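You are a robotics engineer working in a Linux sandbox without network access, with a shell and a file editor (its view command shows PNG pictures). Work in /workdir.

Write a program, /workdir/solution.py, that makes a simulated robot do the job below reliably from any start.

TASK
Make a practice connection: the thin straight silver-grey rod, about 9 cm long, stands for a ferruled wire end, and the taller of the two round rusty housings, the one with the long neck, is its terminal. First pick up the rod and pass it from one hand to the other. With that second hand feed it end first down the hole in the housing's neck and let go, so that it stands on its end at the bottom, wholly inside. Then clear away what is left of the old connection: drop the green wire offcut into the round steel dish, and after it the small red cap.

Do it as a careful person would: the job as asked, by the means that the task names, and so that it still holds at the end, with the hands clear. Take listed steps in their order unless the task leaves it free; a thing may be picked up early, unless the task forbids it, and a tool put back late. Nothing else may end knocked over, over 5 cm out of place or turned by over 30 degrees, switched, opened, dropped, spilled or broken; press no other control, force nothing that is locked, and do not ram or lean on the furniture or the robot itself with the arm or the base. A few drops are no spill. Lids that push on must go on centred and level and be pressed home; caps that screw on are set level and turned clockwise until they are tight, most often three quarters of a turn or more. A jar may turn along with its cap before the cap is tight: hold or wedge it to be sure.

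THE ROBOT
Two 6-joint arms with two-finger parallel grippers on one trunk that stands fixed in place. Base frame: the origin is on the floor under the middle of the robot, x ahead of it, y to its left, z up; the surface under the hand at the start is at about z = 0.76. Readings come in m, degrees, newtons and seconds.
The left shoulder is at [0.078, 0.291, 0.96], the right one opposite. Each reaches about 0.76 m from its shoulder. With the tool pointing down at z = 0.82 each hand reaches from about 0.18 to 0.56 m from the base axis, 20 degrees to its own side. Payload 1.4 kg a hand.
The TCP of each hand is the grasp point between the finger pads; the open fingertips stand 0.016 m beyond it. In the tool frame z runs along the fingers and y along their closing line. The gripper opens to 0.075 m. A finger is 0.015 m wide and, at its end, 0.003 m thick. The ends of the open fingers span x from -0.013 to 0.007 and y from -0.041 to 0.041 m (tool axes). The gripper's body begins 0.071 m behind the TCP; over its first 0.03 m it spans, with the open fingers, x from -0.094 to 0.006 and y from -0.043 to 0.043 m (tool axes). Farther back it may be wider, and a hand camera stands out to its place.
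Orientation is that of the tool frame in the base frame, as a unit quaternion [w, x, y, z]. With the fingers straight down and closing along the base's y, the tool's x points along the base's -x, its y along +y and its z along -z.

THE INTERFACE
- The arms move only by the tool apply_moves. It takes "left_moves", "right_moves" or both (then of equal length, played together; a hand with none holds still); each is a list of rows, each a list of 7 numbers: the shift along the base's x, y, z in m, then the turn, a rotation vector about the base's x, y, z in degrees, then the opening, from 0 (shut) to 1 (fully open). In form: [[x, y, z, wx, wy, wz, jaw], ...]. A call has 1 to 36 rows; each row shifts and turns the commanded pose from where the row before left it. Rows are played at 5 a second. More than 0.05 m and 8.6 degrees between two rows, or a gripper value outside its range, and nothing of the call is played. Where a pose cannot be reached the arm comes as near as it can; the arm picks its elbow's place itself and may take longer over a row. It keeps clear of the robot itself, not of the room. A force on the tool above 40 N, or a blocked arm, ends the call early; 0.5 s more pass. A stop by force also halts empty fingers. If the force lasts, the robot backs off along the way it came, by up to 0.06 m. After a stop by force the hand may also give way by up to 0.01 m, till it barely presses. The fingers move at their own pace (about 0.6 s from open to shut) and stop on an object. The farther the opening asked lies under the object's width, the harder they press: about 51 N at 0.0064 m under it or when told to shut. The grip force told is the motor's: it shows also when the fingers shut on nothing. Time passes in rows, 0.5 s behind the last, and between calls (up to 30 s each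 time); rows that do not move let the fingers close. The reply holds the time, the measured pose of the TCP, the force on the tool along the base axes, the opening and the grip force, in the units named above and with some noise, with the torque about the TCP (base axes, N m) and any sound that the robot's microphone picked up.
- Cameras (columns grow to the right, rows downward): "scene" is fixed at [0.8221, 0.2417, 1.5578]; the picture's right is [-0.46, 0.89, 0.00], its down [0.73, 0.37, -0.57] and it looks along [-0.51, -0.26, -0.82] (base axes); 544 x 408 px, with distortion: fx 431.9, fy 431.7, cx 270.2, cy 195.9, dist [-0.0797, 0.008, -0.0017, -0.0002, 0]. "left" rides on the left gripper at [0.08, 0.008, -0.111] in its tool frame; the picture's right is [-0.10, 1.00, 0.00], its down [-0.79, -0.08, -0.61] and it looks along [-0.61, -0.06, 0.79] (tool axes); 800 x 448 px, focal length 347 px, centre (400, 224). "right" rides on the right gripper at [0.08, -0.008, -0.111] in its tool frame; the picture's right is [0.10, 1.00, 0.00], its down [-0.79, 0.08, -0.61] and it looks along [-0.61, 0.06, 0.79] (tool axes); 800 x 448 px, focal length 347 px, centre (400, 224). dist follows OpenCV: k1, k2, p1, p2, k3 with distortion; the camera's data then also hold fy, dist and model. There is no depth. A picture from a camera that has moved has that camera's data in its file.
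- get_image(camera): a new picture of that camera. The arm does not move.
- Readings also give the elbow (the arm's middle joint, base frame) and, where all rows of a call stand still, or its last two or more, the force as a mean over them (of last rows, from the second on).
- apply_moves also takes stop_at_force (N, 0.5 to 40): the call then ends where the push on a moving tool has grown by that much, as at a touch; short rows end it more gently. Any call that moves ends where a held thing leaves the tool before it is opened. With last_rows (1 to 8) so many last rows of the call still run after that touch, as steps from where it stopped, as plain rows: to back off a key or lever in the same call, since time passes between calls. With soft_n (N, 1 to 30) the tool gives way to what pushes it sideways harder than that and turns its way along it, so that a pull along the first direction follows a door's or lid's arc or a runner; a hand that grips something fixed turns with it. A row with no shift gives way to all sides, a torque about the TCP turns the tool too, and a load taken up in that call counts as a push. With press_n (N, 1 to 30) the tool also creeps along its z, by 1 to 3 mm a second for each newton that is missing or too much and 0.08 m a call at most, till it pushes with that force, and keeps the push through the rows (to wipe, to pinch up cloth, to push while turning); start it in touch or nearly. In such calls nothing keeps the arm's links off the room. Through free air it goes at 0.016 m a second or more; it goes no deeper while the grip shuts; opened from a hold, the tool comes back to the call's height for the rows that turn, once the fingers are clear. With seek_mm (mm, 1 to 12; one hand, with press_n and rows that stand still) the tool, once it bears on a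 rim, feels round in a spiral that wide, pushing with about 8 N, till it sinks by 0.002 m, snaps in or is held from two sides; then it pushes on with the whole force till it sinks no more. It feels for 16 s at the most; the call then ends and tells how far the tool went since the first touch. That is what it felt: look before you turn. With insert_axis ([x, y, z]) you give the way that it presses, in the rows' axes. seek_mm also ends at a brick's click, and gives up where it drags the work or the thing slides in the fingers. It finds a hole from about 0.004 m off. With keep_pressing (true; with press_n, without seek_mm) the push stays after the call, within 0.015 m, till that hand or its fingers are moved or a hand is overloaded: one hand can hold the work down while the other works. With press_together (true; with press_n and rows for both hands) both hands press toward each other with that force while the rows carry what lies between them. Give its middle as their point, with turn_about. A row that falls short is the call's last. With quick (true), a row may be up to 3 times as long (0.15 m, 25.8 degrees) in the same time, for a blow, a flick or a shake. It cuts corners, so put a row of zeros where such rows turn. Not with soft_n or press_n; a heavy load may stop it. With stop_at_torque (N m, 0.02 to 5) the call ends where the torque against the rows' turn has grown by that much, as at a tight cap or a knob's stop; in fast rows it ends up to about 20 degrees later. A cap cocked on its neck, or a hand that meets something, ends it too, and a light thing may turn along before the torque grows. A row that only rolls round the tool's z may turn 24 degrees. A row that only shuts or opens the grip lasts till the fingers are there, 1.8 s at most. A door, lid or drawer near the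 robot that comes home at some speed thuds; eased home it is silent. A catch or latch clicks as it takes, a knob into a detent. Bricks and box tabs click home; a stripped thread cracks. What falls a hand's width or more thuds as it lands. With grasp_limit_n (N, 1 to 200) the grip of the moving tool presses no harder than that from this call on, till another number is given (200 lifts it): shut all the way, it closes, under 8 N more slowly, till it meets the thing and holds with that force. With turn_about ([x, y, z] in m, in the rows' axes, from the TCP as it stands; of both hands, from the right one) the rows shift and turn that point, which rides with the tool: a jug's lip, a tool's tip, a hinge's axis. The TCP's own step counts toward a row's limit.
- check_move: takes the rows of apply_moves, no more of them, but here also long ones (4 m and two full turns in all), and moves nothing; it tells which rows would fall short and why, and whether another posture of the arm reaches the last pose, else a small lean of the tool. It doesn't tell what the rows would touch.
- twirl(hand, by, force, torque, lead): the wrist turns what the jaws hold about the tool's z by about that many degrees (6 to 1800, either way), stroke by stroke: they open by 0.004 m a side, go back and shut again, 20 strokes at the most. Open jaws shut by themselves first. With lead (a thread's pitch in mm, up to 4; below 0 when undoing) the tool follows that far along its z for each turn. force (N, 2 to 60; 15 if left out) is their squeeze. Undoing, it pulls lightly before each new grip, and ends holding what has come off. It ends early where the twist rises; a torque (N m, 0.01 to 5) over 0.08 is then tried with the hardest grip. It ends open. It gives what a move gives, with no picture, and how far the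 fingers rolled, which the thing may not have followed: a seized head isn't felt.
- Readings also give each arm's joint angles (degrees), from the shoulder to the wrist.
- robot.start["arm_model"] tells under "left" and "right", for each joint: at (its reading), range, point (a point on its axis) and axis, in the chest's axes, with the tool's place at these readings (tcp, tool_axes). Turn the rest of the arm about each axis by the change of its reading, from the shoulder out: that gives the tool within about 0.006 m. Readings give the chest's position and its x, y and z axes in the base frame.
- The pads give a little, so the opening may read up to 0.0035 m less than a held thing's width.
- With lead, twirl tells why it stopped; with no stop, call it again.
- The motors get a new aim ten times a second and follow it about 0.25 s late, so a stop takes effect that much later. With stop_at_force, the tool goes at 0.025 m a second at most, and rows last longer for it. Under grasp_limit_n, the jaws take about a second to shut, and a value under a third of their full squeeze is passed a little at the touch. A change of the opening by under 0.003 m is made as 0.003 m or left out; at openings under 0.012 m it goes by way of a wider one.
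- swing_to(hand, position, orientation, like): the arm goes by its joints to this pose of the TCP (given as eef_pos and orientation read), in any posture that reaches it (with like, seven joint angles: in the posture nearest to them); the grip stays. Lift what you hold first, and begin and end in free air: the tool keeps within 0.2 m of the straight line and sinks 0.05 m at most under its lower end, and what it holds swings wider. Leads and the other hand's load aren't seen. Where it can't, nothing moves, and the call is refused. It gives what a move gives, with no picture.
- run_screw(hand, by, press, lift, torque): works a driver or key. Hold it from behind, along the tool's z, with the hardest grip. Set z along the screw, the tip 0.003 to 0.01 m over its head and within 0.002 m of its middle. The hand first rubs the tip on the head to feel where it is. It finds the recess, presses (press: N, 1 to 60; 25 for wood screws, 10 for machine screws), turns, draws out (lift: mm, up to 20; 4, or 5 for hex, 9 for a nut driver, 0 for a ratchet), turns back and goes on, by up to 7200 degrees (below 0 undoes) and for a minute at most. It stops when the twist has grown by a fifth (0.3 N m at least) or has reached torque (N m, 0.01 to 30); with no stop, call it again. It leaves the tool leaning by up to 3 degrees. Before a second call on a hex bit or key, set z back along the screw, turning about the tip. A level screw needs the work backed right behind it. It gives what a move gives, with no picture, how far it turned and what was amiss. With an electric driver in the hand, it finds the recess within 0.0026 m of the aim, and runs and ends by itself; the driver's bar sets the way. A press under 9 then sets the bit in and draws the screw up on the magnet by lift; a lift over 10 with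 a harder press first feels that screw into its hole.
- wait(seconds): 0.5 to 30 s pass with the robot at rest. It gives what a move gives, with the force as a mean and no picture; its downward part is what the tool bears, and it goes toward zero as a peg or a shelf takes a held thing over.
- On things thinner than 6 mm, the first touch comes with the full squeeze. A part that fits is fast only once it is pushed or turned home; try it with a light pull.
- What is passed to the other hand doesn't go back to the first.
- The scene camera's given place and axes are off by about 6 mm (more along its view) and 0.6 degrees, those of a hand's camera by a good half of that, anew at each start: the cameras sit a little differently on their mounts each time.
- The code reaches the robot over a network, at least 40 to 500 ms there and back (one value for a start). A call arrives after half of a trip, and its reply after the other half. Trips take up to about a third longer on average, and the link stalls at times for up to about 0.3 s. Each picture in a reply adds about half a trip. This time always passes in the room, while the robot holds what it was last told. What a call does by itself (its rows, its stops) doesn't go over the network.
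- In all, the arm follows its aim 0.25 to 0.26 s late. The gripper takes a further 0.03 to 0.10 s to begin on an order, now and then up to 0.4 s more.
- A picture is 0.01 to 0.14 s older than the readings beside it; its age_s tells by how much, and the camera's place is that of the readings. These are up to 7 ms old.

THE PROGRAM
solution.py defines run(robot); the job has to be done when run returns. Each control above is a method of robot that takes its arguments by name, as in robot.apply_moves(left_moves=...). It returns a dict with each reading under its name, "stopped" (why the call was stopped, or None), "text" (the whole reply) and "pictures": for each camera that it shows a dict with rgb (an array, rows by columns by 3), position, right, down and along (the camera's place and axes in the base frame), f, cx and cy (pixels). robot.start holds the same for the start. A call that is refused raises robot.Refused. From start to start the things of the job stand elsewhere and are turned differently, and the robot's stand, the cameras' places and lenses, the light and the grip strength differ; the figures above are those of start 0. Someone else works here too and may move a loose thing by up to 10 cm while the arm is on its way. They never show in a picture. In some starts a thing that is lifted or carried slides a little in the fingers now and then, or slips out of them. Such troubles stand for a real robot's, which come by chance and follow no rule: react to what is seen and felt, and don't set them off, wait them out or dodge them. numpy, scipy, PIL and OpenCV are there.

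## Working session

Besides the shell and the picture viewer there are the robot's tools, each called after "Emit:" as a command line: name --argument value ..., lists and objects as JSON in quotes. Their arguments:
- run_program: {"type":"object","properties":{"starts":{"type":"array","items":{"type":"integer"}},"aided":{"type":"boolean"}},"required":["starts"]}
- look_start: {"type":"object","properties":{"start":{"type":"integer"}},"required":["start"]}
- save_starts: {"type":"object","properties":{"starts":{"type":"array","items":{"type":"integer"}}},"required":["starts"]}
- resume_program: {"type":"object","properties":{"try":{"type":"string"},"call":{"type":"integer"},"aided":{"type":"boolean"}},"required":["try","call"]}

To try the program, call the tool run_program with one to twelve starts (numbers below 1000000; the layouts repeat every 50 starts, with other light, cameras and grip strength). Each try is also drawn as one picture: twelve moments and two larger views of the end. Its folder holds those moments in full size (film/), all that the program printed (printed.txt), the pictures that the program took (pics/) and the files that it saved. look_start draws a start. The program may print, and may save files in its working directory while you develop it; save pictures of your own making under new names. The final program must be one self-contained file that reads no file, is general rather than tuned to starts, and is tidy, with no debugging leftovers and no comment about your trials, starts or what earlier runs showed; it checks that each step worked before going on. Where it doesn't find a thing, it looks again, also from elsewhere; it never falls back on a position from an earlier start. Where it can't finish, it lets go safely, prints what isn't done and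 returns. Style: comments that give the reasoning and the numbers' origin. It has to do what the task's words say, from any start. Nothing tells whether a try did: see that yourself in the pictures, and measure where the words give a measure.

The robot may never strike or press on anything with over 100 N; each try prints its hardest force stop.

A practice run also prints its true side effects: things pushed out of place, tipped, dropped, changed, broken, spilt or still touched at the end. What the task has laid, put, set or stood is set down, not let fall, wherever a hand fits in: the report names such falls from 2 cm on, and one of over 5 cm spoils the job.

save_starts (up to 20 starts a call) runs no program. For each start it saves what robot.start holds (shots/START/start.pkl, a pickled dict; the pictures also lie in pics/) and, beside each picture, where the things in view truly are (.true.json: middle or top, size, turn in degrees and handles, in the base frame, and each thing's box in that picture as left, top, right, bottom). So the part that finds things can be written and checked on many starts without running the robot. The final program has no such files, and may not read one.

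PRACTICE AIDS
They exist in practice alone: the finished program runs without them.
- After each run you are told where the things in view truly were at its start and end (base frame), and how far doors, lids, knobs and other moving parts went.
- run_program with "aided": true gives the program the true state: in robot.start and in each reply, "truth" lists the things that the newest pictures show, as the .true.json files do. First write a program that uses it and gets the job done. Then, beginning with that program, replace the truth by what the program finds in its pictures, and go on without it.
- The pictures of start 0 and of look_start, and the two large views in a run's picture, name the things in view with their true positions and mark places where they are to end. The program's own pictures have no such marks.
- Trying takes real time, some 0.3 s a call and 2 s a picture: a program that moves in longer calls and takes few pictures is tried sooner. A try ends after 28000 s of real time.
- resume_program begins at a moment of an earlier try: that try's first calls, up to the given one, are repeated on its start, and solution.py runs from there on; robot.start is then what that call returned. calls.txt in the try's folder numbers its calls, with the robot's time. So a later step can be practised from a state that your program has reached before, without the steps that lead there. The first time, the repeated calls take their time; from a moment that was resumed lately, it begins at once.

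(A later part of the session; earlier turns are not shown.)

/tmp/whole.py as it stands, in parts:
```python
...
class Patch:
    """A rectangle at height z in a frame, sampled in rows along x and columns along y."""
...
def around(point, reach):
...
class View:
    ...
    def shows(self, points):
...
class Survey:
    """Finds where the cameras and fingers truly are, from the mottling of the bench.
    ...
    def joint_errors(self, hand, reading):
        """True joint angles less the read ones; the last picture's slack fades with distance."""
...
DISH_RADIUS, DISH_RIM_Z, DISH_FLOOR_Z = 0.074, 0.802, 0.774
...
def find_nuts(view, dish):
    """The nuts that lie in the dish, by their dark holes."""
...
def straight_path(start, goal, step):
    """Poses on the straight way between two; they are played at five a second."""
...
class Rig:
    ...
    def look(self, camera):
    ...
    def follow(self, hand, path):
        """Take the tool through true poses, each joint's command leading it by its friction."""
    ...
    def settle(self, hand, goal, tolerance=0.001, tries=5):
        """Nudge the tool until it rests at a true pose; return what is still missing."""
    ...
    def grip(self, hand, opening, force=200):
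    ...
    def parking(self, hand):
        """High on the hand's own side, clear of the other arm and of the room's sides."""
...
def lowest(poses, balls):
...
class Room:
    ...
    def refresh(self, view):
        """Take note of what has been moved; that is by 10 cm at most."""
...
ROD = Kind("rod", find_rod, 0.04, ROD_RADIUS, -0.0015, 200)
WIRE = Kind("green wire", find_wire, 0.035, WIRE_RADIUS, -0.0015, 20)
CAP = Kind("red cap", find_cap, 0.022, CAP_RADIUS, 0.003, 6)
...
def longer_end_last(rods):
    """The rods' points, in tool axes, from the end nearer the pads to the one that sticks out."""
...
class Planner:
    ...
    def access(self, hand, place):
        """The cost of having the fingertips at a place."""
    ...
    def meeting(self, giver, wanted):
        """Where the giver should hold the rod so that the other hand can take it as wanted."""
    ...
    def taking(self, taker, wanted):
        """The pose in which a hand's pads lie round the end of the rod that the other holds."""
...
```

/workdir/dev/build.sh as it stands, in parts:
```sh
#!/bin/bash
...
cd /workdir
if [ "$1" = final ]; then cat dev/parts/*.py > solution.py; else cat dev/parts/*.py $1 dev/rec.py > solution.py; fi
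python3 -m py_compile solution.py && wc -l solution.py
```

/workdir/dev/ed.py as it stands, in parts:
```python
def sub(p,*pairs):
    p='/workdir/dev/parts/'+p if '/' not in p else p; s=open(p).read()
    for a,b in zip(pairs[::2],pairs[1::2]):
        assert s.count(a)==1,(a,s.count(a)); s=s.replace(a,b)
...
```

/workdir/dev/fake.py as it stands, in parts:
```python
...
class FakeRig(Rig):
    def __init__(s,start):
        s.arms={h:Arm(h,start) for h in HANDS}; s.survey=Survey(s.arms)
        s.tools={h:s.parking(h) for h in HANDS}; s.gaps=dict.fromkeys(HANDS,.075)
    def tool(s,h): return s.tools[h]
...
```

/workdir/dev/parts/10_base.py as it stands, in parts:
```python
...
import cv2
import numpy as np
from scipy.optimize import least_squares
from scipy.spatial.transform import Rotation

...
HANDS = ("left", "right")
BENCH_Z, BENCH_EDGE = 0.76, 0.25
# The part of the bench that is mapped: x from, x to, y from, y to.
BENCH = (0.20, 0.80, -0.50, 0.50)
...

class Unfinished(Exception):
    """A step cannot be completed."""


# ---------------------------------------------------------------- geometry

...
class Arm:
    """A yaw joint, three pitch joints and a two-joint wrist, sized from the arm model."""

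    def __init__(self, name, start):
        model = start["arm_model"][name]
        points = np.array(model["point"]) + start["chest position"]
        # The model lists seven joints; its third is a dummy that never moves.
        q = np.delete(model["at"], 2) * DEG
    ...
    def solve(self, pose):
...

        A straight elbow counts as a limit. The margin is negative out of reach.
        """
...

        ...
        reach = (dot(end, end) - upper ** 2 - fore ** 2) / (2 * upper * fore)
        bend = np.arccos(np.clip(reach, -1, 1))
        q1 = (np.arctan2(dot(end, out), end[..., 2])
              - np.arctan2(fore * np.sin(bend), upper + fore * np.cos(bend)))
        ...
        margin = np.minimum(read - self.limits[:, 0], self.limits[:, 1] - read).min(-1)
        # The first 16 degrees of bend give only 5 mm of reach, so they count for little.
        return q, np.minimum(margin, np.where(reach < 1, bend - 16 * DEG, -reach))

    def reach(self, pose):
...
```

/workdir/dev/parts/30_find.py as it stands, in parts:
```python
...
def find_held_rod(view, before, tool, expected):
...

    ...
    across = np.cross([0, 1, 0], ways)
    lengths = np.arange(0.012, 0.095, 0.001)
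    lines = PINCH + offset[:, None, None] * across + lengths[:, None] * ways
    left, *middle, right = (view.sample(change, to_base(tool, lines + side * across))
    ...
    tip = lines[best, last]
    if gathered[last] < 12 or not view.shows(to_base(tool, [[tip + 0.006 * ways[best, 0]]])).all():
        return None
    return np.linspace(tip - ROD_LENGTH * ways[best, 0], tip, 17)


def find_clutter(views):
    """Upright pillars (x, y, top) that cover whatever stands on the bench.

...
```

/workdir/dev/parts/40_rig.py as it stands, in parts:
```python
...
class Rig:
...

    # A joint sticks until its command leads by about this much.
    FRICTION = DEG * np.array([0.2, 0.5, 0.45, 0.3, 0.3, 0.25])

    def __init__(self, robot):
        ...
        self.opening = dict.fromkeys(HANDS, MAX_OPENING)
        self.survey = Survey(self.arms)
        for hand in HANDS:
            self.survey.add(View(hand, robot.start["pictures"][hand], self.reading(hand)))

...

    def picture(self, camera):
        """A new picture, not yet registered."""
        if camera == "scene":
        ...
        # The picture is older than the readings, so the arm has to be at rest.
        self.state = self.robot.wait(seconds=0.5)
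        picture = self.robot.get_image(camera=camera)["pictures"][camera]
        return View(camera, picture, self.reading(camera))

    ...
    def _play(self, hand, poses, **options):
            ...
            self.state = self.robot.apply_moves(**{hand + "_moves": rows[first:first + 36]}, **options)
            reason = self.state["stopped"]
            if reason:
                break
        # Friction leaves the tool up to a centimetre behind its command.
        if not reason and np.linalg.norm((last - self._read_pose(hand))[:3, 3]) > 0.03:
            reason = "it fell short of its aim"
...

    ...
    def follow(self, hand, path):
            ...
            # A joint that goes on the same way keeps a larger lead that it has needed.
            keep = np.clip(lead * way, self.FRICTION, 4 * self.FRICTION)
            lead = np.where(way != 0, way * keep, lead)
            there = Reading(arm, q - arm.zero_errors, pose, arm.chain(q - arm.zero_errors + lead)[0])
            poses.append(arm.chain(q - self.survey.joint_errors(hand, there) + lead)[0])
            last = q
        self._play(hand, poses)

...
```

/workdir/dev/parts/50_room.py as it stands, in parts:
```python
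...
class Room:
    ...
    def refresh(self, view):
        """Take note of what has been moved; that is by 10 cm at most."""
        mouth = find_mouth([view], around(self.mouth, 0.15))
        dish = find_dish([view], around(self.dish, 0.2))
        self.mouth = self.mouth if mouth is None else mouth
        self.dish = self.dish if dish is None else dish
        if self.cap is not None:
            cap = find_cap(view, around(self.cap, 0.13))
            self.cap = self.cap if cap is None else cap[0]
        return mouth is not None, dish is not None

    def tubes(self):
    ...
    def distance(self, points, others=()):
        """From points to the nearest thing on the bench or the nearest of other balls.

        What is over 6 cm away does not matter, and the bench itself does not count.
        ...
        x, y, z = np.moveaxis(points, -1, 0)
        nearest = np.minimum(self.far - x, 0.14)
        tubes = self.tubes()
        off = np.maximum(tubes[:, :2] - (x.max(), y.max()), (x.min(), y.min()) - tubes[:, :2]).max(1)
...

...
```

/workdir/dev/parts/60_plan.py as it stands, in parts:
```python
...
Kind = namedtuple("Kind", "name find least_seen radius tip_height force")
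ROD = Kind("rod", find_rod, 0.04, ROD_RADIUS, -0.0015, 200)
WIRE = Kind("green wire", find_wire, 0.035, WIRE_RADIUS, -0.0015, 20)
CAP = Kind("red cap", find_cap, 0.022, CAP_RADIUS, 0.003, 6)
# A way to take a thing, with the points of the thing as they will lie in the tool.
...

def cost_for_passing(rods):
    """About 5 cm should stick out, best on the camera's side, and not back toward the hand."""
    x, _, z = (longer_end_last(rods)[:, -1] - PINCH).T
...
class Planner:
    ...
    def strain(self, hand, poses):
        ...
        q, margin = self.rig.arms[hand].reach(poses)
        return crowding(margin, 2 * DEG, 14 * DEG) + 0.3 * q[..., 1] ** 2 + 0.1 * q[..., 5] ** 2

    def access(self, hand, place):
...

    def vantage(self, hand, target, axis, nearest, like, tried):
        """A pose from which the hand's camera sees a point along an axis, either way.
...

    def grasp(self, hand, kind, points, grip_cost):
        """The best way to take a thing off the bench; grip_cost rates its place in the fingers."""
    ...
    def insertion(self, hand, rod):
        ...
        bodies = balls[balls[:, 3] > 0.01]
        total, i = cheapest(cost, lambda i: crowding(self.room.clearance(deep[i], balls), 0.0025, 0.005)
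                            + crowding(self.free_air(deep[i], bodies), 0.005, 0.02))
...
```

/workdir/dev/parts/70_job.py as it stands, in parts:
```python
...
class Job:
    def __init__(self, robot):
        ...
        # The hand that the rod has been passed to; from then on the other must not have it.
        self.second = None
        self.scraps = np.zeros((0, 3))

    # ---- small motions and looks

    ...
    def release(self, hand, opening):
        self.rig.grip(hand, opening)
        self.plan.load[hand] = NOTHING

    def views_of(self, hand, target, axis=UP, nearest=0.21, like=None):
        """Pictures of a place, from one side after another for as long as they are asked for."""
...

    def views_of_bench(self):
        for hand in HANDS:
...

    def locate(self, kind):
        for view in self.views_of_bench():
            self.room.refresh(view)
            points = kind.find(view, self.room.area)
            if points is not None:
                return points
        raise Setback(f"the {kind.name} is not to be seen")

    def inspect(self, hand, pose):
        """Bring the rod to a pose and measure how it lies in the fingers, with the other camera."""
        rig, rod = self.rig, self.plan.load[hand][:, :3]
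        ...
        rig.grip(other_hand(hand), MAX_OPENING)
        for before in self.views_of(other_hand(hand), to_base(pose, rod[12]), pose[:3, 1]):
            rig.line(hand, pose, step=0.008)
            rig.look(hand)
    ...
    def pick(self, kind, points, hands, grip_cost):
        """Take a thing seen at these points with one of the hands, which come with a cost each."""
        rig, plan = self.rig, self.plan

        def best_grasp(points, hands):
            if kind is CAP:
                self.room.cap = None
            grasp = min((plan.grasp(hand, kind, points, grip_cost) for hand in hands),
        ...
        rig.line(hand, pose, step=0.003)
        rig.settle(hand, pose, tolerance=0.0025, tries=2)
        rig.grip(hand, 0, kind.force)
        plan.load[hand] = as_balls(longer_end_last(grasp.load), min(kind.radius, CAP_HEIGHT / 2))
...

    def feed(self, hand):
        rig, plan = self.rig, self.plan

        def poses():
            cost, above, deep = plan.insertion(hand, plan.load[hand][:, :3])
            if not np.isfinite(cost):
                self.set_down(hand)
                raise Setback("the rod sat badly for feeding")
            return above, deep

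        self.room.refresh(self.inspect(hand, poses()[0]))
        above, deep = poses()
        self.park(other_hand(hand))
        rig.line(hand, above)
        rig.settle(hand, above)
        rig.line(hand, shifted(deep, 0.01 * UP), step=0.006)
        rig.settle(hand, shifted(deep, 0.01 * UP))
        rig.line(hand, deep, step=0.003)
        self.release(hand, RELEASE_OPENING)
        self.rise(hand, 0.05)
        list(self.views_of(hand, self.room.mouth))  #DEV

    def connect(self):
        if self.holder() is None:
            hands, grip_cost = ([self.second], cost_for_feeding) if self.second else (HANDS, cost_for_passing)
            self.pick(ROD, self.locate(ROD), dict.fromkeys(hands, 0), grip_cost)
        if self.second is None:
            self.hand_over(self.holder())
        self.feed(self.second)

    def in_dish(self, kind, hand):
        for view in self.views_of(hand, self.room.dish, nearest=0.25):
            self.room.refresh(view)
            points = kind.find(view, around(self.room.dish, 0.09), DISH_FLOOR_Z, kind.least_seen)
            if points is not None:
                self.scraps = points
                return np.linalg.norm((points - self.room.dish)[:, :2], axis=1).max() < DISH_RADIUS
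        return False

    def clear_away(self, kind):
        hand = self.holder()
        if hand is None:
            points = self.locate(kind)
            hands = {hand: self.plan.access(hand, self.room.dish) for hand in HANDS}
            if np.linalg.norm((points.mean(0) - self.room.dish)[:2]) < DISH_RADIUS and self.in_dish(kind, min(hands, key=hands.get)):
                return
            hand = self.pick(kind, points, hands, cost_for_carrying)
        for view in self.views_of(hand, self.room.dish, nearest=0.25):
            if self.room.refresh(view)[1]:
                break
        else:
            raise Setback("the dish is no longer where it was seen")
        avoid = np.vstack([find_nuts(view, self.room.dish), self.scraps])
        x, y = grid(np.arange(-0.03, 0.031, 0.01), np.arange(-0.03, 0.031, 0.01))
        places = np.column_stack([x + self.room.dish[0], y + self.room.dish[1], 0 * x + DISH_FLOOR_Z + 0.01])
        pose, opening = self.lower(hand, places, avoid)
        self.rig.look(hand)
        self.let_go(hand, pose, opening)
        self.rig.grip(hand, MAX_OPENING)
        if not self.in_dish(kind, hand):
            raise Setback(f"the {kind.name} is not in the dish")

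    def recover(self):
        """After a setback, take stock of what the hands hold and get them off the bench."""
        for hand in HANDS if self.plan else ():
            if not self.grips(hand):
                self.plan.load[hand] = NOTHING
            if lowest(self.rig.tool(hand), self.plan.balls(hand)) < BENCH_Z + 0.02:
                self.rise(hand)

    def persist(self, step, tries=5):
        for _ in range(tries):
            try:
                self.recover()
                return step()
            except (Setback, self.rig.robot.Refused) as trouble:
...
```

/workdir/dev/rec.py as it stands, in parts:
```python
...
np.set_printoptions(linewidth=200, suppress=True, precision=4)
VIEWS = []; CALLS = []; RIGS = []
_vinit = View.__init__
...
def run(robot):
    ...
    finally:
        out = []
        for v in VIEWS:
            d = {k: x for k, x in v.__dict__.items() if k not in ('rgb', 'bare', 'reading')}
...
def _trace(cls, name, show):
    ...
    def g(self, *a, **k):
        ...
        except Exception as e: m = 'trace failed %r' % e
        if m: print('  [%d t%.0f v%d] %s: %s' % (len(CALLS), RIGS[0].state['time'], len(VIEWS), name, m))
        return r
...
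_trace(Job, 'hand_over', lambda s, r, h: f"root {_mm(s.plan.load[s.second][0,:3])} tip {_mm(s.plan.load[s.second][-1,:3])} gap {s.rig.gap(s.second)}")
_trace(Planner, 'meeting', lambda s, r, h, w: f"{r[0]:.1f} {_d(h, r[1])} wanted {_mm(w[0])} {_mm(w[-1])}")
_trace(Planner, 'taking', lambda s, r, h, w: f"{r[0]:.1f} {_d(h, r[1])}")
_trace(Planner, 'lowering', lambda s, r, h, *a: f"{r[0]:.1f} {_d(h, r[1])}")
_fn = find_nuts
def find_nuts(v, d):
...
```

```bash
cd /workdir; cat > /tmp/e1.py <<'E'
import sys; sys.path.insert(0,'/workdir/dev')
from ed import *
sub('10_base.py',
'''        bend = np.arccos(np.clip(reach, -1, 1))
''','''        bend = np.arccos(np.clip(reach, -1, np.cos(self.LEAST_BEND - 4 * DEG)))
''',
'''        # The first 16 degrees of bend give only 5 mm of reach, so they count for little.
        return q, np.minimum(margin, np.where(reach < 1, bend - 16 * DEG, -reach))
''','''        spare = np.where(reach < 1, np.arccos(np.clip(reach, -1, 1)), 1 - reach) - self.LEAST_BEND
        return q, np.minimum(margin, spare)
''',
'''sized from the arm model."""

''','''sized from the arm model."""

    # A straighter elbow gives only 8 mm more reach, and makes friction read as a large force.
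    LEAST_BEND = 20 * DEG

''',
'''        A straight elbow counts as a limit. The margin is negative out of reach.''',
'''        A nearly straight elbow counts as a limit. The margin is negative out of reach.''',
'''BENCH_Z, BENCH_EDGE = 0.76, 0.25
''','''# The bench's top and near edge, and the front of the robot's own pole and crossbeam.
BENCH_Z, BENCH_EDGE, BODY_X = 0.76, 0.25, 0.12
''')
sub('40_rig.py',
'''    # A joint sticks until its command leads by about this much.
    FRICTION = DEG * np.array([0.2, 0.5, 0.45, 0.3, 0.3, 0.25])
''','''    # A joint sticks until its command leads by about this much, and the shoulder
    # by more for each N m that it bears.
    FRICTION = DEG * np.array([0.2, 0.05, 0.4, 0.28, 0.32, 0.28])
    LOAD_FRICTION = DEG * np.array([0, 0.06, 0, 0, 0, 0])
''',
'''        self.survey = Survey(self.arms)
''','''        # Joint angles at which the robot would not go on, to keep clear of itself.
        self.dead_ends = {hand: [] for hand in HANDS}
        self.survey = Survey(self.arms)
''',
'''            reason = self.state["stopped"]
''','''            reason = self.state["stopped"]
            if not reason and "out of reach" in self.state["text"]:
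                reason = "a pose was out of its reach"
                self.dead_ends[hand].append(self.reading(hand).q)
''',
'''            keep = np.clip(lead * way, self.FRICTION, 4 * self.FRICTION)
            lead = np.where(way != 0, way * keep, lead)
            there = Reading(arm, q - arm.zero_errors, pose, arm.chain(q - arm.zero_errors + lead)[0])
            poses.append(arm.chain(q - self.survey.joint_errors(hand, there) + lead)[0])
''','''            friction = self.FRICTION + self.LOAD_FRICTION * abs(arm.weight_torques(q))
            lead = np.where(way != 0, way * np.clip(lead * way, friction, 4 * friction), lead)
            there = Reading(arm, q - arm.zero_errors, pose, arm.chain(q - arm.zero_errors + lead)[0])
            aim = q - self.survey.joint_errors(hand, there) + lead
            poses.append(arm.chain(np.clip(aim, arm.limits[:, 0] + DEG, arm.limits[:, 1] - DEG))[0])
''',
'''    def picture(self, camera):
''','''    def rest(self, seconds):
        self.state = self.robot.wait(seconds=seconds)

    def picture(self, camera):
''',
'''        self.state = self.robot.wait(seconds=0.5)
''','''        self.rest(0.5)
''')
sub('50_room.py',
'''        nearest = np.minimum(self.far - x, 0.14)
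''','''        nearest = np.minimum(np.minimum(x - BODY_X, self.far - x), 0.14)
''',
'''        """From points to the nearest thing on the bench or the nearest of other balls.
''','''        """From points to the nearest thing on the bench, the robot's body, or other balls.
''',
'''        """Take note of what has been moved; that is by 10 cm at most."""
        mouth = find_mouth([view], around(self.mouth, 0.15))
        dish = find_dish([view], around(self.dish, 0.2))
        self.mouth = self.mouth if mouth is None else mouth
        self.dish = self.dish if dish is None else dish
        if self.cap is not None:
            cap = find_cap(view, around(self.cap, 0.13))
            self.cap = self.cap if cap is None else cap[0]
        return mouth is not None, dish is not None
''','''        """Take note of what has been moved, by 10 cm at most."""
        self.sees_mouth(view)
        self.sees_dish(view)
        if self.cap is not None:
            cap = find_cap(view, around(self.cap, 0.13))
            self.cap = self.cap if cap is None else cap[0]

    def sees_mouth(self, view):
        mouth = find_mouth([view], around(self.mouth, 0.15))
        self.mouth = self.mouth if mouth is None else mouth
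        return mouth is not None

    def sees_dish(self, view):
        dish = find_dish([view], around(self.dish, 0.2))
        self.dish = self.dish if dish is None else dish
        return dish is not None
''')
sub('30_find.py',
'''    lengths = np.arange(0.012, 0.095, 0.001)
''','''    lengths = np.arange(0.012, ROD_LENGTH + 0.01, 0.001)
''',
'''    if gathered[last] < 12 or not view.shows(to_base(tool, [[tip + 0.006 * ways[best, 0]]])).all():
        return None
''','''    in_view = view.shows(to_base(tool, [[tip + 0.006 * ways[best, 0]]])).all()
    if gathered[last] < 12 or lengths[last] > ROD_LENGTH or not in_view:
        return None
''',
'''def find_clutter(views):
''','''def line_in_bore(view, mouth):
    """How far a line as thin as the rod stands out from the bore's wall, in log brightness."""
    patch = Patch(around(mouth, 0.02), MOUTH_Z, 0.0005)
    light = rectified(view, patch)[0]
    light[np.linalg.norm(patch.points - mouth, axis=-1) > HOLE_RADIUS - 0.002] = np.nan
    best = 0
    for angle in range(0, 180, 5):
        warp = cv2.getRotationMatrix2D((len(light) / 2,) * 2, angle, 1)
        rows = cv2.warpAffine(light, warp, light.shape, borderValue=np.nan)
        # Means over 12 by 1.5 mm, against those 3.5 mm to either side.
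        rows = sliding_window_view(rows, (3, 24)).mean((2, 3))
        steps = np.nan_to_num([rows[7:-7] - rows[:-14], rows[7:-7] - rows[14:]])
        best = max(best, steps.min(0).max(), (-steps).min(0).max())
    return best


def find_clutter(views):
''')
sub('10_base.py','''import numpy as np
''','''import numpy as np
from numpy.lib.stride_tricks import sliding_window_view
''')
sub('60_plan.py',
'ROD_RADIUS, -0.0015, 200','ROD_RADIUS, -0.0025, 200','WIRE_RADIUS, -0.0015, 20','WIRE_RADIUS, -0.0025, 20','CAP_RADIUS, 0.003, 6','CAP_RADIUS, 0.004, 6',
'''        return crowding(margin, 2 * DEG, 14 * DEG) + 0.3 * q[..., 1] ** 2 + 0.1 * q[..., 5] ** 2
''','''        cost = crowding(margin, 2 * DEG, 14 * DEG) + 0.3 * q[..., 1] ** 2 + 0.1 * q[..., 5] ** 2
        for dead_end in self.rig.dead_ends[hand]:
            cost += 10 * np.exp(-np.sum((q - dead_end) ** 2, -1) / (20 * DEG) ** 2)
        return cost
''',
'''def cost_for_passing(rods):
''','''def from_above(sights):
    return 8 * (1 + sights[:, 2])


def down_the_bore(sights):
    """Steep enough to reach the rod, 3 cm down, and slanted enough to have the wall behind it."""
    return ((np.arccos(-sights[:, 2]) - 13 * DEG) / (4 * DEG)) ** 2


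def cost_for_passing(rods):
''')
between('60_plan.py','    def vantage(','    def grasp(','''    def vantage(self, hand, target, sight_cost, nearest, like, tried):
        """A pose from which the hand's camera sees a point; sight_cost rates the line of sight.

        The arm stands much as in the pose like, and looks otherwise than from the places tried.
        """
        heading, tilt, side, aside, distance = grid(
            degrees(-165, 180, 15), degrees(-30, 100, 10), degrees(-45, 45, 15),
            degrees(-24, 24, 12), (nearest, nearest + 0.05))
        axes, arm = tool_axes(heading, tilt, side), self.rig.arms[hand]
        # The picture is wide, so the point need not be in its middle column.
        ways = unit(SIGHT + np.outer(np.tan(aside), [0, 1, 0]))
        poses = pose_with(axes, CAMERA + distance[:, None] * ways, target)
        eyes = to_base(poses, [CAMERA])[:, 0]
        sights = unit(target - eyes)
        cost = self.strain(hand, poses) + sight_cost(sights) + 8 * (distance - nearest) + 6 * aside ** 2
        cost += 0.4 * np.sum((arm.reach(poses)[0] - arm.reach(like)[0]) ** 2, -1)
        # Unless it shows the bench, the picture cannot be registered.
        cost += 4 * np.maximum(sights[:, 2] + 0.6, 0)
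        for eye in tried:
            cost += 6 * np.exp(-np.sum((sights - unit(target - eye)) ** 2, -1) / (20 * DEG) ** 2)
        balls, others = self.balls(hand), self.as_obstacle(other_hand(hand))

        def room_to_look(i):
            # The line of sight has to be free too, but needs less room than the hand.
            line = eyes[i, None] + np.arange(0.05, nearest - 0.04, 0.015)[:, None] * sights[i, None]
            return crowding(np.minimum(self.free_air(poses[i], balls, others),
                                       self.room.distance(line, others).min(1) + 0.01), 0.015, 0.04)

        total, i = cheapest(cost, room_to_look)
        if not np.isfinite(total):
            raise Setback(f"the {hand} hand finds no place to look from")
        return poses[i]

''')
sub('60_plan.py','crowding(self.room.clearance(deep[i], balls), 0.0025, 0.005)','crowding(self.room.clearance(deep[i], balls), 0.004, 0.009)')
E
python3 /tmp/e1.py; sed -i 's/s.tools={h:s.parking(h) for h in HANDS};/s.dead_ends={h:[] for h in HANDS}; s.tools={h:s.parking(h) for h in HANDS};/' dev/fake.py; cat dev/t_meet.py; cat > /tmp/t_ins.py <<'E'
from fake import *
for s in (0,):
  rig,R,P,rod,wire=fake(s)
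  for x in (.56,.61,.66):
    for y in (-.05,.05):
        R.mouth=np.array([x,y,MOUTH_Z]); R.far=x+.12; R.clutter=np.zeros((0,5)); R.dish=np.array([x-.19,y+.1,DISH_RIM_Z])
        for a in (40,50,55,60,70):
            r=rod_in_second_hand(a*DEG); c,ab,dp=P.insertion('left',r)
            print(x,y,a,'%.1f'%c,desc(rig,'left',ab),'|',desc(rig,'left',dp),'fall %.3f'%(to_base(dp,r[-1])[2]-BENCH_Z),'clear %.4f'%R.clearance(dp[None],np.vstack([hand_balls(RELEASE_OPENING),as_balls(r,ROD_RADIUS)]))[0])
E
cd dev; python3 /tmp/t_ins.py 2>&1 || PYTHONPATH=. python3 /tmp/t_ins.py
```

```text
from fake import *
def draw(P,rig,items,name,centre):
    S=1500; ims=[]
    for ax,(i,j) in (('top',(1,0)),('front',(1,2)),('side',(0,2))):
        im=np.full((600,600,3),255,np.uint8)
        px=lambda p:(int(300+(p[i]-centre[i])*S*(-1 if i==1 else 1)),int(300-(p[j]-centre[j])*S))
        for cx,cy,_,o,top in P.room.tubes():
            if ax=='top': cv2.circle(im,px([cx,cy,0]),int(o*S),(150,150,150),1)
            elif o>.01: cv2.rectangle(im,px([cx-o,cy-o,BENCH_Z]),px([cx+o,cy+o,top]),(150,150,150),1)
        for pose,balls,col in items:
            for p,r in zip(to_base(pose,balls[:,:3]),balls[:,3]): cv2.circle(im,px(p),max(1,int(r*S)),col,1)
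        ims.append(im)
    return np.hstack(ims)
ims=[]
for s in [0,1,2,5,7,9,18,25]:
    rig,R,P,rod,wire=fake(s); t=time.time()
    g=min([P.grasp(h,ROD,rod,cost_for_passing) for h in HANDS],key=lambda g:g.cost); taker=other_hand(g.hand)
    P.load[g.hand]=as_balls(longer_end_last(g.load),ROD_RADIUS); rig.gaps[g.hand]=.004
    res=[(P.insertion(taker,rod_in_second_hand(a)),a) for a in degrees(20,65,5)]
    print(s,g.hand,'ins',np.round([r[0][0] for r in res],1),'%.1fs'%(time.time()-t))
    (c,above,deep),a=min(res,key=lambda r:r[0][0]); w=rod_in_second_hand(a)
    print('   angle',round(a/DEG),'above',desc(rig,taker,above),'deep',desc(rig,taker,deep),'fall %.0f'%(1e3*(to_base(deep,w[-1])[2]-BENCH_Z)))
    t=time.time(); c,G=P.meeting(g.hand,w); T=P.taker_pose
    print('   meet %.1f'%c,desc(rig,g.hand,G),'|',desc(rig,taker,T),'%.1fs'%(time.time()-t))
    rig.tools[g.hand]=G; c,T2=P.taking(taker,w); print('   take %.1f'%c,desc(rig,taker,T2))
    mid=to_base(G,P.load[g.hand][12,:3]); V=P.vantage(taker,mid,G[:3,1],T2); print('   vantage',desc(rig,taker,V),'angle %.0f'%np.degrees(np.arccos(abs(V[:3,:3]@SIGHT@G[:3,1]))))
    if s in(0,5): ims.append(draw(P,rig,[(G,P.balls(g.hand),(0,0,255)),(T2,hand_balls(.026),(255,0,0))],'',G[:3,3]+[0,0,.05]))
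    if s==0: ims.append(draw(P,rig,[(deep,np.vstack([hand_balls(.009),as_balls(w,.002)]),(255,0,0))],'',R.mouth))
cv2.imwrite('../view/meet.png',np.vstack(ims))
Traceback (most recent call last):
  File "/tmp/t_ins.py", line 1, in <module>
    from fake import *
ModuleNotFoundError: No module named 'fake'Traceback (most recent call last):
  File "/tmp/t_ins.py", line 1, in <module>
    from fake import *
  File "/workdir/dev/fake.py", line 2, in <module>
    from lib import *
  File "/workdir/dev/lib.py", line 4, in <module>
    exec(compile(src,'/tmp/whole.py','exec'))
    ~~~~^^^^^^^^^^^^^^^^^^^^^^^^^^^^^^^^^^^^^
  File "/tmp/whole.py", line 4, in <module>
    import cv2
ModuleNotFoundError: No module named 'cv2'
```

```bash
cd /workdir; cp /tmp/t_ins.py dev/t_ins.py; cd dev; python3 t_ins.py
```

```text
0.56 -0.05 40 8.5 p[ 0.549 -0.042  0.976] h-35 s0 t45 m17 | p[ 0.559 -0.049  0.88 ] h-35 s0 t40 m19 fall 0.036 clear 0.0050
0.56 -0.05 50 9.0 p[ 0.55  -0.043  0.975] h-35 s0 t52 m33 | p[ 0.558 -0.049  0.881] h-35 s0 t47 m35 fall 0.038 clear 0.0048
0.56 -0.05 55 9.4 p[ 0.549 -0.043  0.974] h-35 s0 t57 m43 | p[ 0.557 -0.048  0.882] h-35 s0 t52 m44 fall 0.040 clear 0.0048
0.56 -0.05 60 9.7 p[ 0.549 -0.042  0.973] h-35 s0 t62 m51 | p[ 0.557 -0.048  0.886] h-35 s0 t57 m51 fall 0.045 clear 0.0059
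0.56 -0.05 70 10.8 p[ 0.55  -0.043  0.972] h-35 s0 t69 m60 | p[ 0.558 -0.048  0.884] h-35 s0 t64 m59 fall 0.045 clear 0.0044
0.56 0.05 40 8.2 p[0.552 0.054 0.976] h-27 s0 t42 m33 | p[0.559 0.05  0.879] h-27 s0 t37 m38 fall 0.035 clear 0.0047
0.56 0.05 50 8.9 p[0.549 0.055 0.975] h-27 s0 t52 m53 | p[0.558 0.051 0.881] h-27 s0 t47 m55 fall 0.038 clear 0.0048
0.56 0.05 55 9.3 p[0.548 0.056 0.974] h-27 s0 t57 m60 | p[0.557 0.051 0.882] h-27 s0 t52 m62 fall 0.040 clear 0.0048
0.56 0.05 60 9.6 p[0.547 0.056 0.973] h-27 s0 t62 m67 | p[0.556 0.052 0.886] h-27 s0 t57 m68 fall 0.045 clear 0.0059
0.56 0.05 70 10.7 p[0.55  0.055 0.972] h-27 s0 t69 m65 | p[0.557 0.051 0.884] h-27 s0 t64 m63 fall 0.045 clear 0.0044
0.61 -0.05 40 10.9 p[ 0.591 -0.038  0.974] h-32 s0 t51 m14 | p[ 0.605 -0.047  0.885] h-32 s0 t46 m9 fall 0.043 clear 0.0057
0.61 -0.05 50 9.3 p[ 0.596 -0.041  0.974] h-32 s0 t55 m21 | p[ 0.608 -0.048  0.883] h-32 s0 t50 m19 fall 0.040 clear 0.0052
0.61 -0.05 55 9.5 p[ 0.599 -0.043  0.974] h-32 s0 t57 m24 | p[ 0.607 -0.048  0.882] h-32 s0 t52 m24 fall 0.040 clear 0.0048
0.61 -0.05 60 9.9 p[ 0.598 -0.042  0.973] h-32 s0 t62 m35 | p[ 0.607 -0.048  0.886] h-32 s0 t57 m34 fall 0.045 clear 0.0059
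0.61 -0.05 70 10.9 p[ 0.6   -0.044  0.972] h-32 s0 t69 m45 | p[ 0.608 -0.048  0.884] h-32 s0 t64 m44 fall 0.045 clear 0.0044
0.61 0.05 40 8.5 p[0.595 0.057 0.975] h-24 s-0 t47 m27 | p[0.609 0.05  0.879] h-24 s0 t37 m14 fall 0.035 clear 0.0047
0.61 0.05 50 9.0 p[0.599 0.055 0.975] h-24 s0 t52 m36 | p[0.608 0.051 0.881] h-24 s-0 t47 m38 fall 0.038 clear 0.0048
0.61 0.05 55 9.3 p[0.598 0.055 0.974] h-24 s0 t57 m45 | p[0.607 0.051 0.882] h-24 s0 t52 m46 fall 0.040 clear 0.0048
0.61 0.05 60 9.7 p[0.597 0.056 0.973] h-24 s0 t62 m53 | p[0.606 0.052 0.886] h-24 s0 t57 m53 fall 0.045 clear 0.0059
0.61 0.05 70 10.8 p[0.599 0.055 0.972] h-24 s0 t69 m62 | p[0.607 0.051 0.884] h-24 s0 t64 m61 fall 0.045 clear 0.0044
0.66 -0.05 40 inf p[ 0.663 -0.056  0.977] h-60 s0 t31 m-90 | p[ 0.654 -0.04   0.909] h-60 s0 t31 m-70 fall 0.065 clear -0.0007
0.66 -0.05 50 12.3 p[ 0.639 -0.038  0.972] h-30 s0 t61 m16 | p[ 0.653 -0.046  0.886] h-30 s0 t56 m7 fall 0.045 clear 0.0046
0.66 -0.05 55 10.6 p[ 0.642 -0.039  0.972] h-30 s0 t63 m19 | p[ 0.656 -0.048  0.883] h-30 s0 t58 m10 fall 0.043 clear 0.0045
0.66 -0.05 60 10.2 p[ 0.644 -0.041  0.972] h-30 s0 t65 m21 | p[ 0.658 -0.049  0.885] h-30 s0 t60 m14 fall 0.044 clear 0.0052
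0.66 -0.05 70 11.1 p[ 0.65  -0.044  0.972] h-30 s0 t69 m26 | p[ 0.658 -0.049  0.884] h-30 s0 t64 m23 fall 0.045 clear 0.0044
0.66 0.05 40 10.6 p[0.639 0.059 0.974] h-23 s0 t51 m15 | p[0.654 0.052 0.885] h-23 s0 t46 m11 fall 0.043 clear 0.0057
0.66 0.05 50 9.3 p[0.645 0.056 0.974] h-23 s0 t55 m22 | p[0.657 0.051 0.883] h-23 s0 t50 m20 fall 0.040 clear 0.0052
0.66 0.05 55 9.5 p[0.648 0.055 0.974] h-23 s0 t57 m25 | p[0.657 0.051 0.882] h-23 s0 t52 m25 fall 0.040 clear 0.0048
0.66 0.05 60 9.9 p[0.647 0.055 0.973] h-23 s0 t62 m36 | p[0.656 0.052 0.886] h-23 s0 t57 m35 fall 0.045 clear 0.0059
0.66 0.05 70 10.9 p[0.649 0.054 0.972] h-23 s0 t69 m46 | p[0.657 0.051 0.884] h-23 s0 t64 m45 fall 0.045 clear 0.0044
```

```bash
cd /workdir; cat > /tmp/e2.py <<'E'
import sys; sys.path.insert(0,'/workdir/dev')
from ed import *
f='70_job.py'
sub(f,'''        self.second = None
        self.scraps''','''        self.second = None
        # Whether the rod has been seen to go down the bore.
        self.entered = False
        self.scraps''',
'''        self.rig.grip(hand, opening)
        self.plan.load[hand] = NOTHING
''','''        self.plan.load[hand] = NOTHING
        self.rig.grip(hand, opening)
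''')
between(f,'    def views_of(self','    def views_of_bench','''    def views_of(self, hand, target, sight_cost=from_above, nearest=0.21, like=None):
        """Pictures of a place, from one side after another for as long as they are asked for."""
        like, tried = self.rig.tool(hand) if like is None else like, []
        for _ in range(3):
            pose = self.plan.vantage(hand, target, sight_cost, nearest, like, tried)
            tried.append(to_base(pose, CAMERA))
            self.travel(hand, pose)
            yield self.rig.look(hand)

''')
between(f,'    def locate(self','    def inspect','''    def locate(self, kind):
        """The points of a thing that lies anywhere on the bench, or None."""
        for view in self.views_of_bench():
            self.room.refresh(view)
            points = kind.find(view, self.room.area)
            if points is not None:
                return points
        return None

''')
sub(f,'''to_base(pose, rod[12]), pose[:3, 1]):''','''to_base(pose, rod[12]),
                                    lambda sights: 8 * (1 - abs(sights @ pose[:3, 1]))):''',
'''        rig.settle(hand, pose, tolerance=0.0025, tries=2)
''','''        rig.settle(hand, pose, tolerance=0.002, tries=2)
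''')
between(f,'    def feed(self','    def in_dish','''    def feed(self, hand):
        rig, plan, room = self.rig, self.plan, self.room
        self.entered = False

        def poses():
            cost, above, deep = plan.insertion(hand, plan.load[hand][:, :3])
            if not np.isfinite(cost):
                self.set_down(hand)
                raise Setback("the rod sat badly for feeding")
            return above, deep

        known = room.mouth
        if not room.sees_mouth(self.inspect(hand, poses()[0])):
            any(room.sees_mouth(view) for view in self.views_of(other_hand(hand), known, nearest=0.28))
        if np.linalg.norm(room.mouth - known) > 0.01:
            raise Setback("the housing has been moved")
        above, deep = poses()
        self.park(other_hand(hand))
        rig.line(hand, above)
        rig.settle(hand, above, tolerance=0.003, tries=2)
        try:
            # From half way down, the hand's own camera sees the whole mouth with the rod in it.
            path = straight_path(above, deep, 0.006)
            rig.follow(hand, path[:len(path) // 2])
            view, known = rig.look(hand), room.mouth
            print("  bore", room.sees_mouth(view), room.mouth - known, line_in_bore(view, room.mouth))  #DEV
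            if not (room.sees_mouth(view) and line_in_bore(view, room.mouth) > 0.12):
                raise Setback("the rod is not seen to enter the hole")
            self.entered = True
            deep = shifted(deep, room.mouth - known)
            rig.line(hand, shifted(deep, 0.012 * UP), step=0.006)
            rig.settle(hand, shifted(deep, 0.012 * UP), tolerance=0.002, tries=2)
            rig.line(hand, deep, step=0.003)
            self.release(hand, RELEASE_OPENING)
        finally:
            rig.line(hand, above, step=0.008)

    def rod_shows_in_bore(self):
        """Look down the hole from several sides, for the rod hides under the nearer wall."""
        room = self.room
        for hand in sorted(HANDS, key=lambda hand: hand != self.second):
            self.park(other_hand(hand))
            self.rig.grip(hand, MAX_OPENING)
            for view in self.views_of(hand, room.mouth, down_the_bore, nearest=0.18):
                print("  bore", hand, room.sees_mouth(view), np.arccos(unit(view.pose[:3, 3] - room.mouth)[2]) / DEG, line_in_bore(view, room.mouth))  #DEV
                if room.sees_mouth(view) and line_in_bore(view, room.mouth) > 0.15:
                    return True
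        return False

    def connect(self):
        if self.holder() is None and not self.entered:
            points = self.locate(ROD)
            # It may have slipped out right over the hole.
            if points is None and self.second and self.rod_shows_in_bore():
                return
            hands, grip_cost = ([self.second], cost_for_feeding) if self.second else (HANDS, cost_for_passing)
            self.pick(ROD, points, dict.fromkeys(hands, 0), grip_cost)
        if self.second is None:
            self.hand_over(self.holder())
        if self.holder() is not None:
            self.feed(self.second)
        if not self.rod_shows_in_bore():
            if self.locate(ROD) is not None:
                self.entered = False
                raise Setback("the rod lies outside the housing")
            print("The rod went down the hole and is nowhere outside, but does not show in the dark.")

''')
sub(f,'''        rig, plan = self.rig, self.plan

        def best_grasp''','''        rig, plan = self.rig, self.plan
        if points is None:
            raise Setback(f"the {kind.name} is not to be seen")

        def best_grasp''')
between(f,'    def in_dish',None,'''    def in_dish(self, kind, hand):
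        self.park(other_hand(hand))
        self.rig.grip(hand, MAX_OPENING)
        for view in self.views_of(hand, self.room.dish, nearest=0.25):
            self.room.sees_dish(view)
            points = kind.find(view, around(self.room.dish, 0.09), DISH_FLOOR_Z, kind.least_seen)
            if points is not None:
                self.scraps = points
                return np.linalg.norm((points - self.room.dish)[:, :2], axis=1).max() < DISH_RADIUS
        return False

    def clear_away(self, kind):
        room, hand = self.room, self.holder()
        if hand is None:
            points = self.locate(kind)
            hands = {hand: self.plan.access(hand, room.dish) for hand in HANDS}
            # It may have slipped out right over the dish, where it is hard to see from afar.
            if points is None or np.linalg.norm((points.mean(0) - room.dish)[:2]) < DISH_RADIUS:
                if self.in_dish(kind, min(hands, key=hands.get)):
                    return
            hand = self.pick(kind, points, hands, cost_for_carrying)
        for view in self.views_of(hand, room.dish, nearest=0.25):
            if room.sees_dish(view):
                break
        else:
            raise Setback("the dish is no longer where it was seen")
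        known = room.dish
        x, y = grid(np.arange(-0.03, 0.031, 0.01), np.arange(-0.03, 0.031, 0.01))
        places = np.column_stack([x + known[0], y + known[1], 0 * x + DISH_FLOOR_Z + 0.01])
        pose, opening = self.lower(hand, places, np.vstack([find_nuts(view, known), self.scraps]))
        seen = room.sees_dish(self.rig.look(hand))
        print("  dish", seen, room.dish - known)  #DEV
        if np.linalg.norm(room.dish - known) > 0.008:
            raise Setback("the dish has been moved")
        self.let_go(hand, pose, opening)
        if not self.in_dish(kind, hand):
            raise Setback(f"the {kind.name} is not in the dish")

    def withdraw(self):
        """Put down what is still held, and get both hands clear."""
        if self.holder() is not None:
            self.set_down(self.holder())
        for hand in HANDS:
            self.park(hand)

    def recover(self):
        """Let things come to rest, take stock of what the hands hold, and lift them off the bench."""
        self.rig.rest(1.5)
        for hand in HANDS if self.plan else ():
            if not self.grips(hand):
                self.plan.load[hand] = NOTHING
            if lowest(self.rig.tool(hand), self.plan.balls(hand)) < BENCH_Z + 0.025:
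                self.rise(hand)

    def persist(self, step, tries=8):
        """Whether a step got done; each takes up from the state that the last try left."""
        for attempt in range(tries):
            try:
                if attempt:
                    self.recover()
                step()
                return True
            except (Setback, self.rig.robot.Refused) as trouble:
                print(f"Setback: {trouble}.")
        return False


def run(robot):
    job = Job(robot)
    steps = {"finding the housing and the dish": job.prepare,
             "passing the rod and standing it in the housing": job.connect,
             "dropping the green wire into the dish": lambda: job.clear_away(WIRE),
             "dropping the red cap into the dish": lambda: job.clear_away(CAP)}
    to_do = list(steps)
    while to_do and job.persist(steps[to_do[0]]):
        to_do.pop(0)
    if job.plan is not None and not job.persist(job.withdraw):
        to_do.append("getting the hands empty and clear")
    print("Not done: " + "; ".join(to_do) + "." if to_do else "Done.")
''')
sub('10_base.py','''

class Unfinished(Exception):
    """A step cannot be completed."""
''','')
E
python3 /tmp/e2.py; cat > dev/t_meet.py <<'E'
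from fake import *
from multiprocessing import Pool
def one(s):
    rig,R,P,rod,wire=fake(s); t=time.time()
    g=min([P.grasp(h,ROD,rod,cost_for_passing) for h in HANDS],key=lambda g:g.cost); taker=other_hand(g.hand)
    P.load[g.hand]=as_balls(longer_end_last(g.load),ROD_RADIUS); rig.gaps[g.hand]=.004
    (c0,above,deep),a=min([(P.insertion(taker,rod_in_second_hand(a)),a) for a in degrees(30,55,5)],key=lambda r:r[0][0]); w=rod_in_second_hand(a)
    c,G=P.meeting(g.hand,w); rig.tools[g.hand]=G; c2,T=P.taking(taker,w)
    t=time.time();V=P.vantage(taker,to_base(G,P.load[g.hand][12,:3]),lambda s:8*(1-abs(s@G[:3,1])),.21,rig.tool(taker),[]); t=time.time()-t
    ang=np.degrees(np.arccos(abs(unit(to_base(V,CAMERA)-G[:3,3])@G[:3,1])))
    rig.tools[g.hand]=rig.parking(g.hand); P.load[g.hand]=NOTHING; b=[]
    for h in HANDS:
        tried=[]
        for k in range(3):
            V=P.vantage(h,R.mouth,down_the_bore,.18,above if h==taker else rig.tool(h),tried); tried.append(to_base(V,CAMERA)); u=unit(tried[-1]-R.mouth); b.append('%.0f@%.0f'%(np.degrees(np.arccos(u[2])),np.degrees(np.arctan2(u[1],u[0]))))
    return f"{s} {g.hand[0]} g{g.cost:.1f} a{a/DEG:.0f} meet {c:.1f} {desc(rig,g.hand,G)} take {c2:.1f} {desc(rig,taker,T)} v{ang:.0f} {t:.1f}s "+' '.join(b)
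with Pool(4) as p:
    for l in p.map(one,list(map(int,sys.argv[1:]))): print(l)
E
cd dev; nproc; python3 t_meet.py 0 1 2 3 4 5 6 7 8 9 10 11 12 13 14 15 18 25
```

```text
2
0 r g0.3 a35 meet 1.5 p[0.396 0.007 0.841] h-71 s11 t-46 m22 take 0.4 p[0.371 0.046 0.87 ] h44 s-44 t25 m30 v47 0.1s 15@131 13@-162 16@48 15@-131 13@162 16@-48
1 r g0.3 a35 meet 2.0 p[ 0.43  -0.06   0.825] h-15 s43 t-21 m39 take 0.6 p[ 0.377 -0.047  0.834] h-168 s38 t-36 m14 v20 0.1s 15@131 13@-162 16@48 15@-131 13@162 16@-48
2 r g0.2 a40 meet 2.1 p[0.47  0.1   0.869] h-64 s14 t-16 m17 take 1.1 p[0.44  0.146 0.871] h64 s-72 t7 m12 v41 0.2s 15@131 19@-174 19@99 15@-146 15@112 16@-63
3 r g0.5 a40 meet 2.0 p[ 0.378 -0.097  0.841] h-79 s-11 t-46 m30 take 0.4 p[ 0.369 -0.053  0.871] h39 s-38 t13 m30 v33 0.1s 15@131 19@-174 19@99 15@-146 15@112 16@-63
4 r g0.2 a40 meet 2.4 p[0.47  0.1   0.869] h-64 s14 t-16 m17 take 1.1 p[0.44  0.146 0.871] h64 s-72 t7 m12 v41 0.2s 15@131 19@-174 19@99 15@-146 15@112 16@-63
5 r g3.5 a40 meet 1.5 p[ 0.314 -0.004  0.869] h64 s14 t41 m51 take 0.3 p[0.335 0.05  0.875] h50 s-34 t-32 m47 v31 0.1s 15@169 19@114 19@-159 18@-171 22@-103 18@-171
6 l g1.1 a30 meet 1.5 p[ 0.434 -0.052  0.854] h68 s-13 t-31 m19 take 0.5 p[ 0.408 -0.097  0.872] h-79 s49 t-11 m19 v49 0.1s 18@129 19@-174 19@99 15@-154 16@-63 16@108
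7 r g0.4 a30 meet 1.7 p[ 0.343 -0.047  0.841] h-79 s-11 t-46 m17 take 0.3 p[ 0.337 -0.001  0.871] h33 s-40 t7 m40 v45 0.1s 15@154 16@63 16@-108 18@-129 19@174 19@-99
8 r g0.4 a35 meet 2.1 p[ 0.343 -0.097  0.841] h-79 s-11 t-46 m29 take 0.3 p[ 0.335 -0.052  0.871] h33 s-40 t12 m33 v45 0.1s 15@131 13@-162 16@48 15@-131 13@162 16@-48
9 r g0.4 a50 meet 2.4 p[ 0.395 -0.007  0.867] h-8 s29 t-17 m28 take 0.7 p[0.344 0.006 0.875] h-165 s43 t-19 m13 v21 0.1s 18@171 22@103 18@171 15@-169 19@-114 19@159
10 r g0.6 a35 meet 1.8 p[ 0.343 -0.047  0.841] h-79 s-11 t-46 m17 take 0.3 p[ 0.335 -0.002  0.871] h33 s-40 t12 m38 v45 0.1s 15@131 13@-162 16@48 15@-131 13@162 16@-48
11 r g0.3 a35 meet 1.9 p[ 0.343 -0.047  0.841] h-79 s-11 t-46 m17 take 0.3 p[ 0.335 -0.002  0.871] h33 s-40 t12 m38 v45 0.1s 15@131 13@-162 16@48 15@-131 13@162 16@-48
12 r g0.6 a35 meet 1.8 p[ 0.343 -0.047  0.841] h-79 s-11 t-46 m17 take 0.3 p[ 0.335 -0.002  0.871] h33 s-40 t12 m38 v45 0.1s 15@131 13@-162 16@48 15@-131 13@162 16@-48
13 r g0.2 a40 meet 1.9 p[0.434 0.102 0.854] h-68 s13 t-31 m14 take 0.6 p[0.405 0.145 0.87 ] h49 s-59 t23 m15 v49 0.1s 15@131 19@-174 19@99 15@-146 15@112 16@-63
14 r g0.4 a35 meet 1.9 p[ 0.378 -0.097  0.841] h-79 s-11 t-46 m30 take 0.3 p[ 0.37  -0.052  0.871] h33 s-40 t12 m37 v33 0.1s 15@131 13@-162 16@48 15@-131 13@162 16@-48
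15 r g0.5 a30 meet 1.9 p[ 0.347 -0.003  0.853] h-74 s-26 t-34 m16 take 0.4 p[0.337 0.048 0.872] h63 s-38 t-21 m28 v28 0.1s 15@154 16@63 16@-108 18@-129 19@174 19@-99
18 r g0.5 a45 meet 1.8 p[ 0.43  -0.057  0.827] h-8 s29 t-17 m26 take 0.6 p[ 0.378 -0.044  0.835] h-165 s43 t-24 m14 v21 0.1s 15@131 19@-159 19@99 15@-131 19@159 19@-99
25 r g1.1 a30 meet 2.1 p[ 0.376 -0.079  0.842] h-52 s21 t-39 m44 take 0.4 p[ 0.343 -0.047  0.87 ] h-134 s44 t20 m33 v29 0.1s 15@154 16@63 16@-108 18@-129 19@174 19@-99
```

```bash
cd /workdir; python3 - <<'E'
import sys; sys.path.insert(0,'/workdir/dev')
from ed import *
sub('70_job.py','''        for attempt in range(tries):
            try:
                if attempt:
                    self.recover()
''','''        for _ in range(tries):
            try:
                self.recover()
''')
s=open('dev/rec.py').read()
i=s.index('_fn = find_nuts'); s=s[:i]
s=s.replace("_trace(Planner, 'meeting'","#_trace(Planner, 'meeting'").replace("_trace(Planner, 'taking'","#_trace(Planner, 'taking'").replace("_trace(Planner, 'lowering'","#_trace(Planner, 'lowering'")
s=s.replace("print('  [%d t%.0f v%d] %s: %s' % (len(CALLS), RIGS[0].state['time'], len(VIEWS), name, m))","LOG.append('[%d t%.0f v%d] %s: %s' % (len(CALLS), RIGS[0].state['time'], len(VIEWS), name, m))")
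s=s.replace("#_trace(Planner","_trace(Planner")
s=s.replace("VIEWS = []; CALLS = []; RIGS = []","""VIEWS = []; CALLS = []; RIGS = []; LOG = []
_print = print
def print(*a):
    m = ' '.join(map(str, a)); LOG.append('[%d v%d] ' % (len(CALLS), len(VIEWS)) + m)
    if not m.startswith(' '): _print(m[:150])""")
s=s.replace("        out = []\n","        out = []; open('trace.txt', 'w').write('\\n'.join(LOG) + '\\n')\n")
open('dev/rec.py','w').write(s)
E
dev/build.sh
```

```text
1777 solution.py
```

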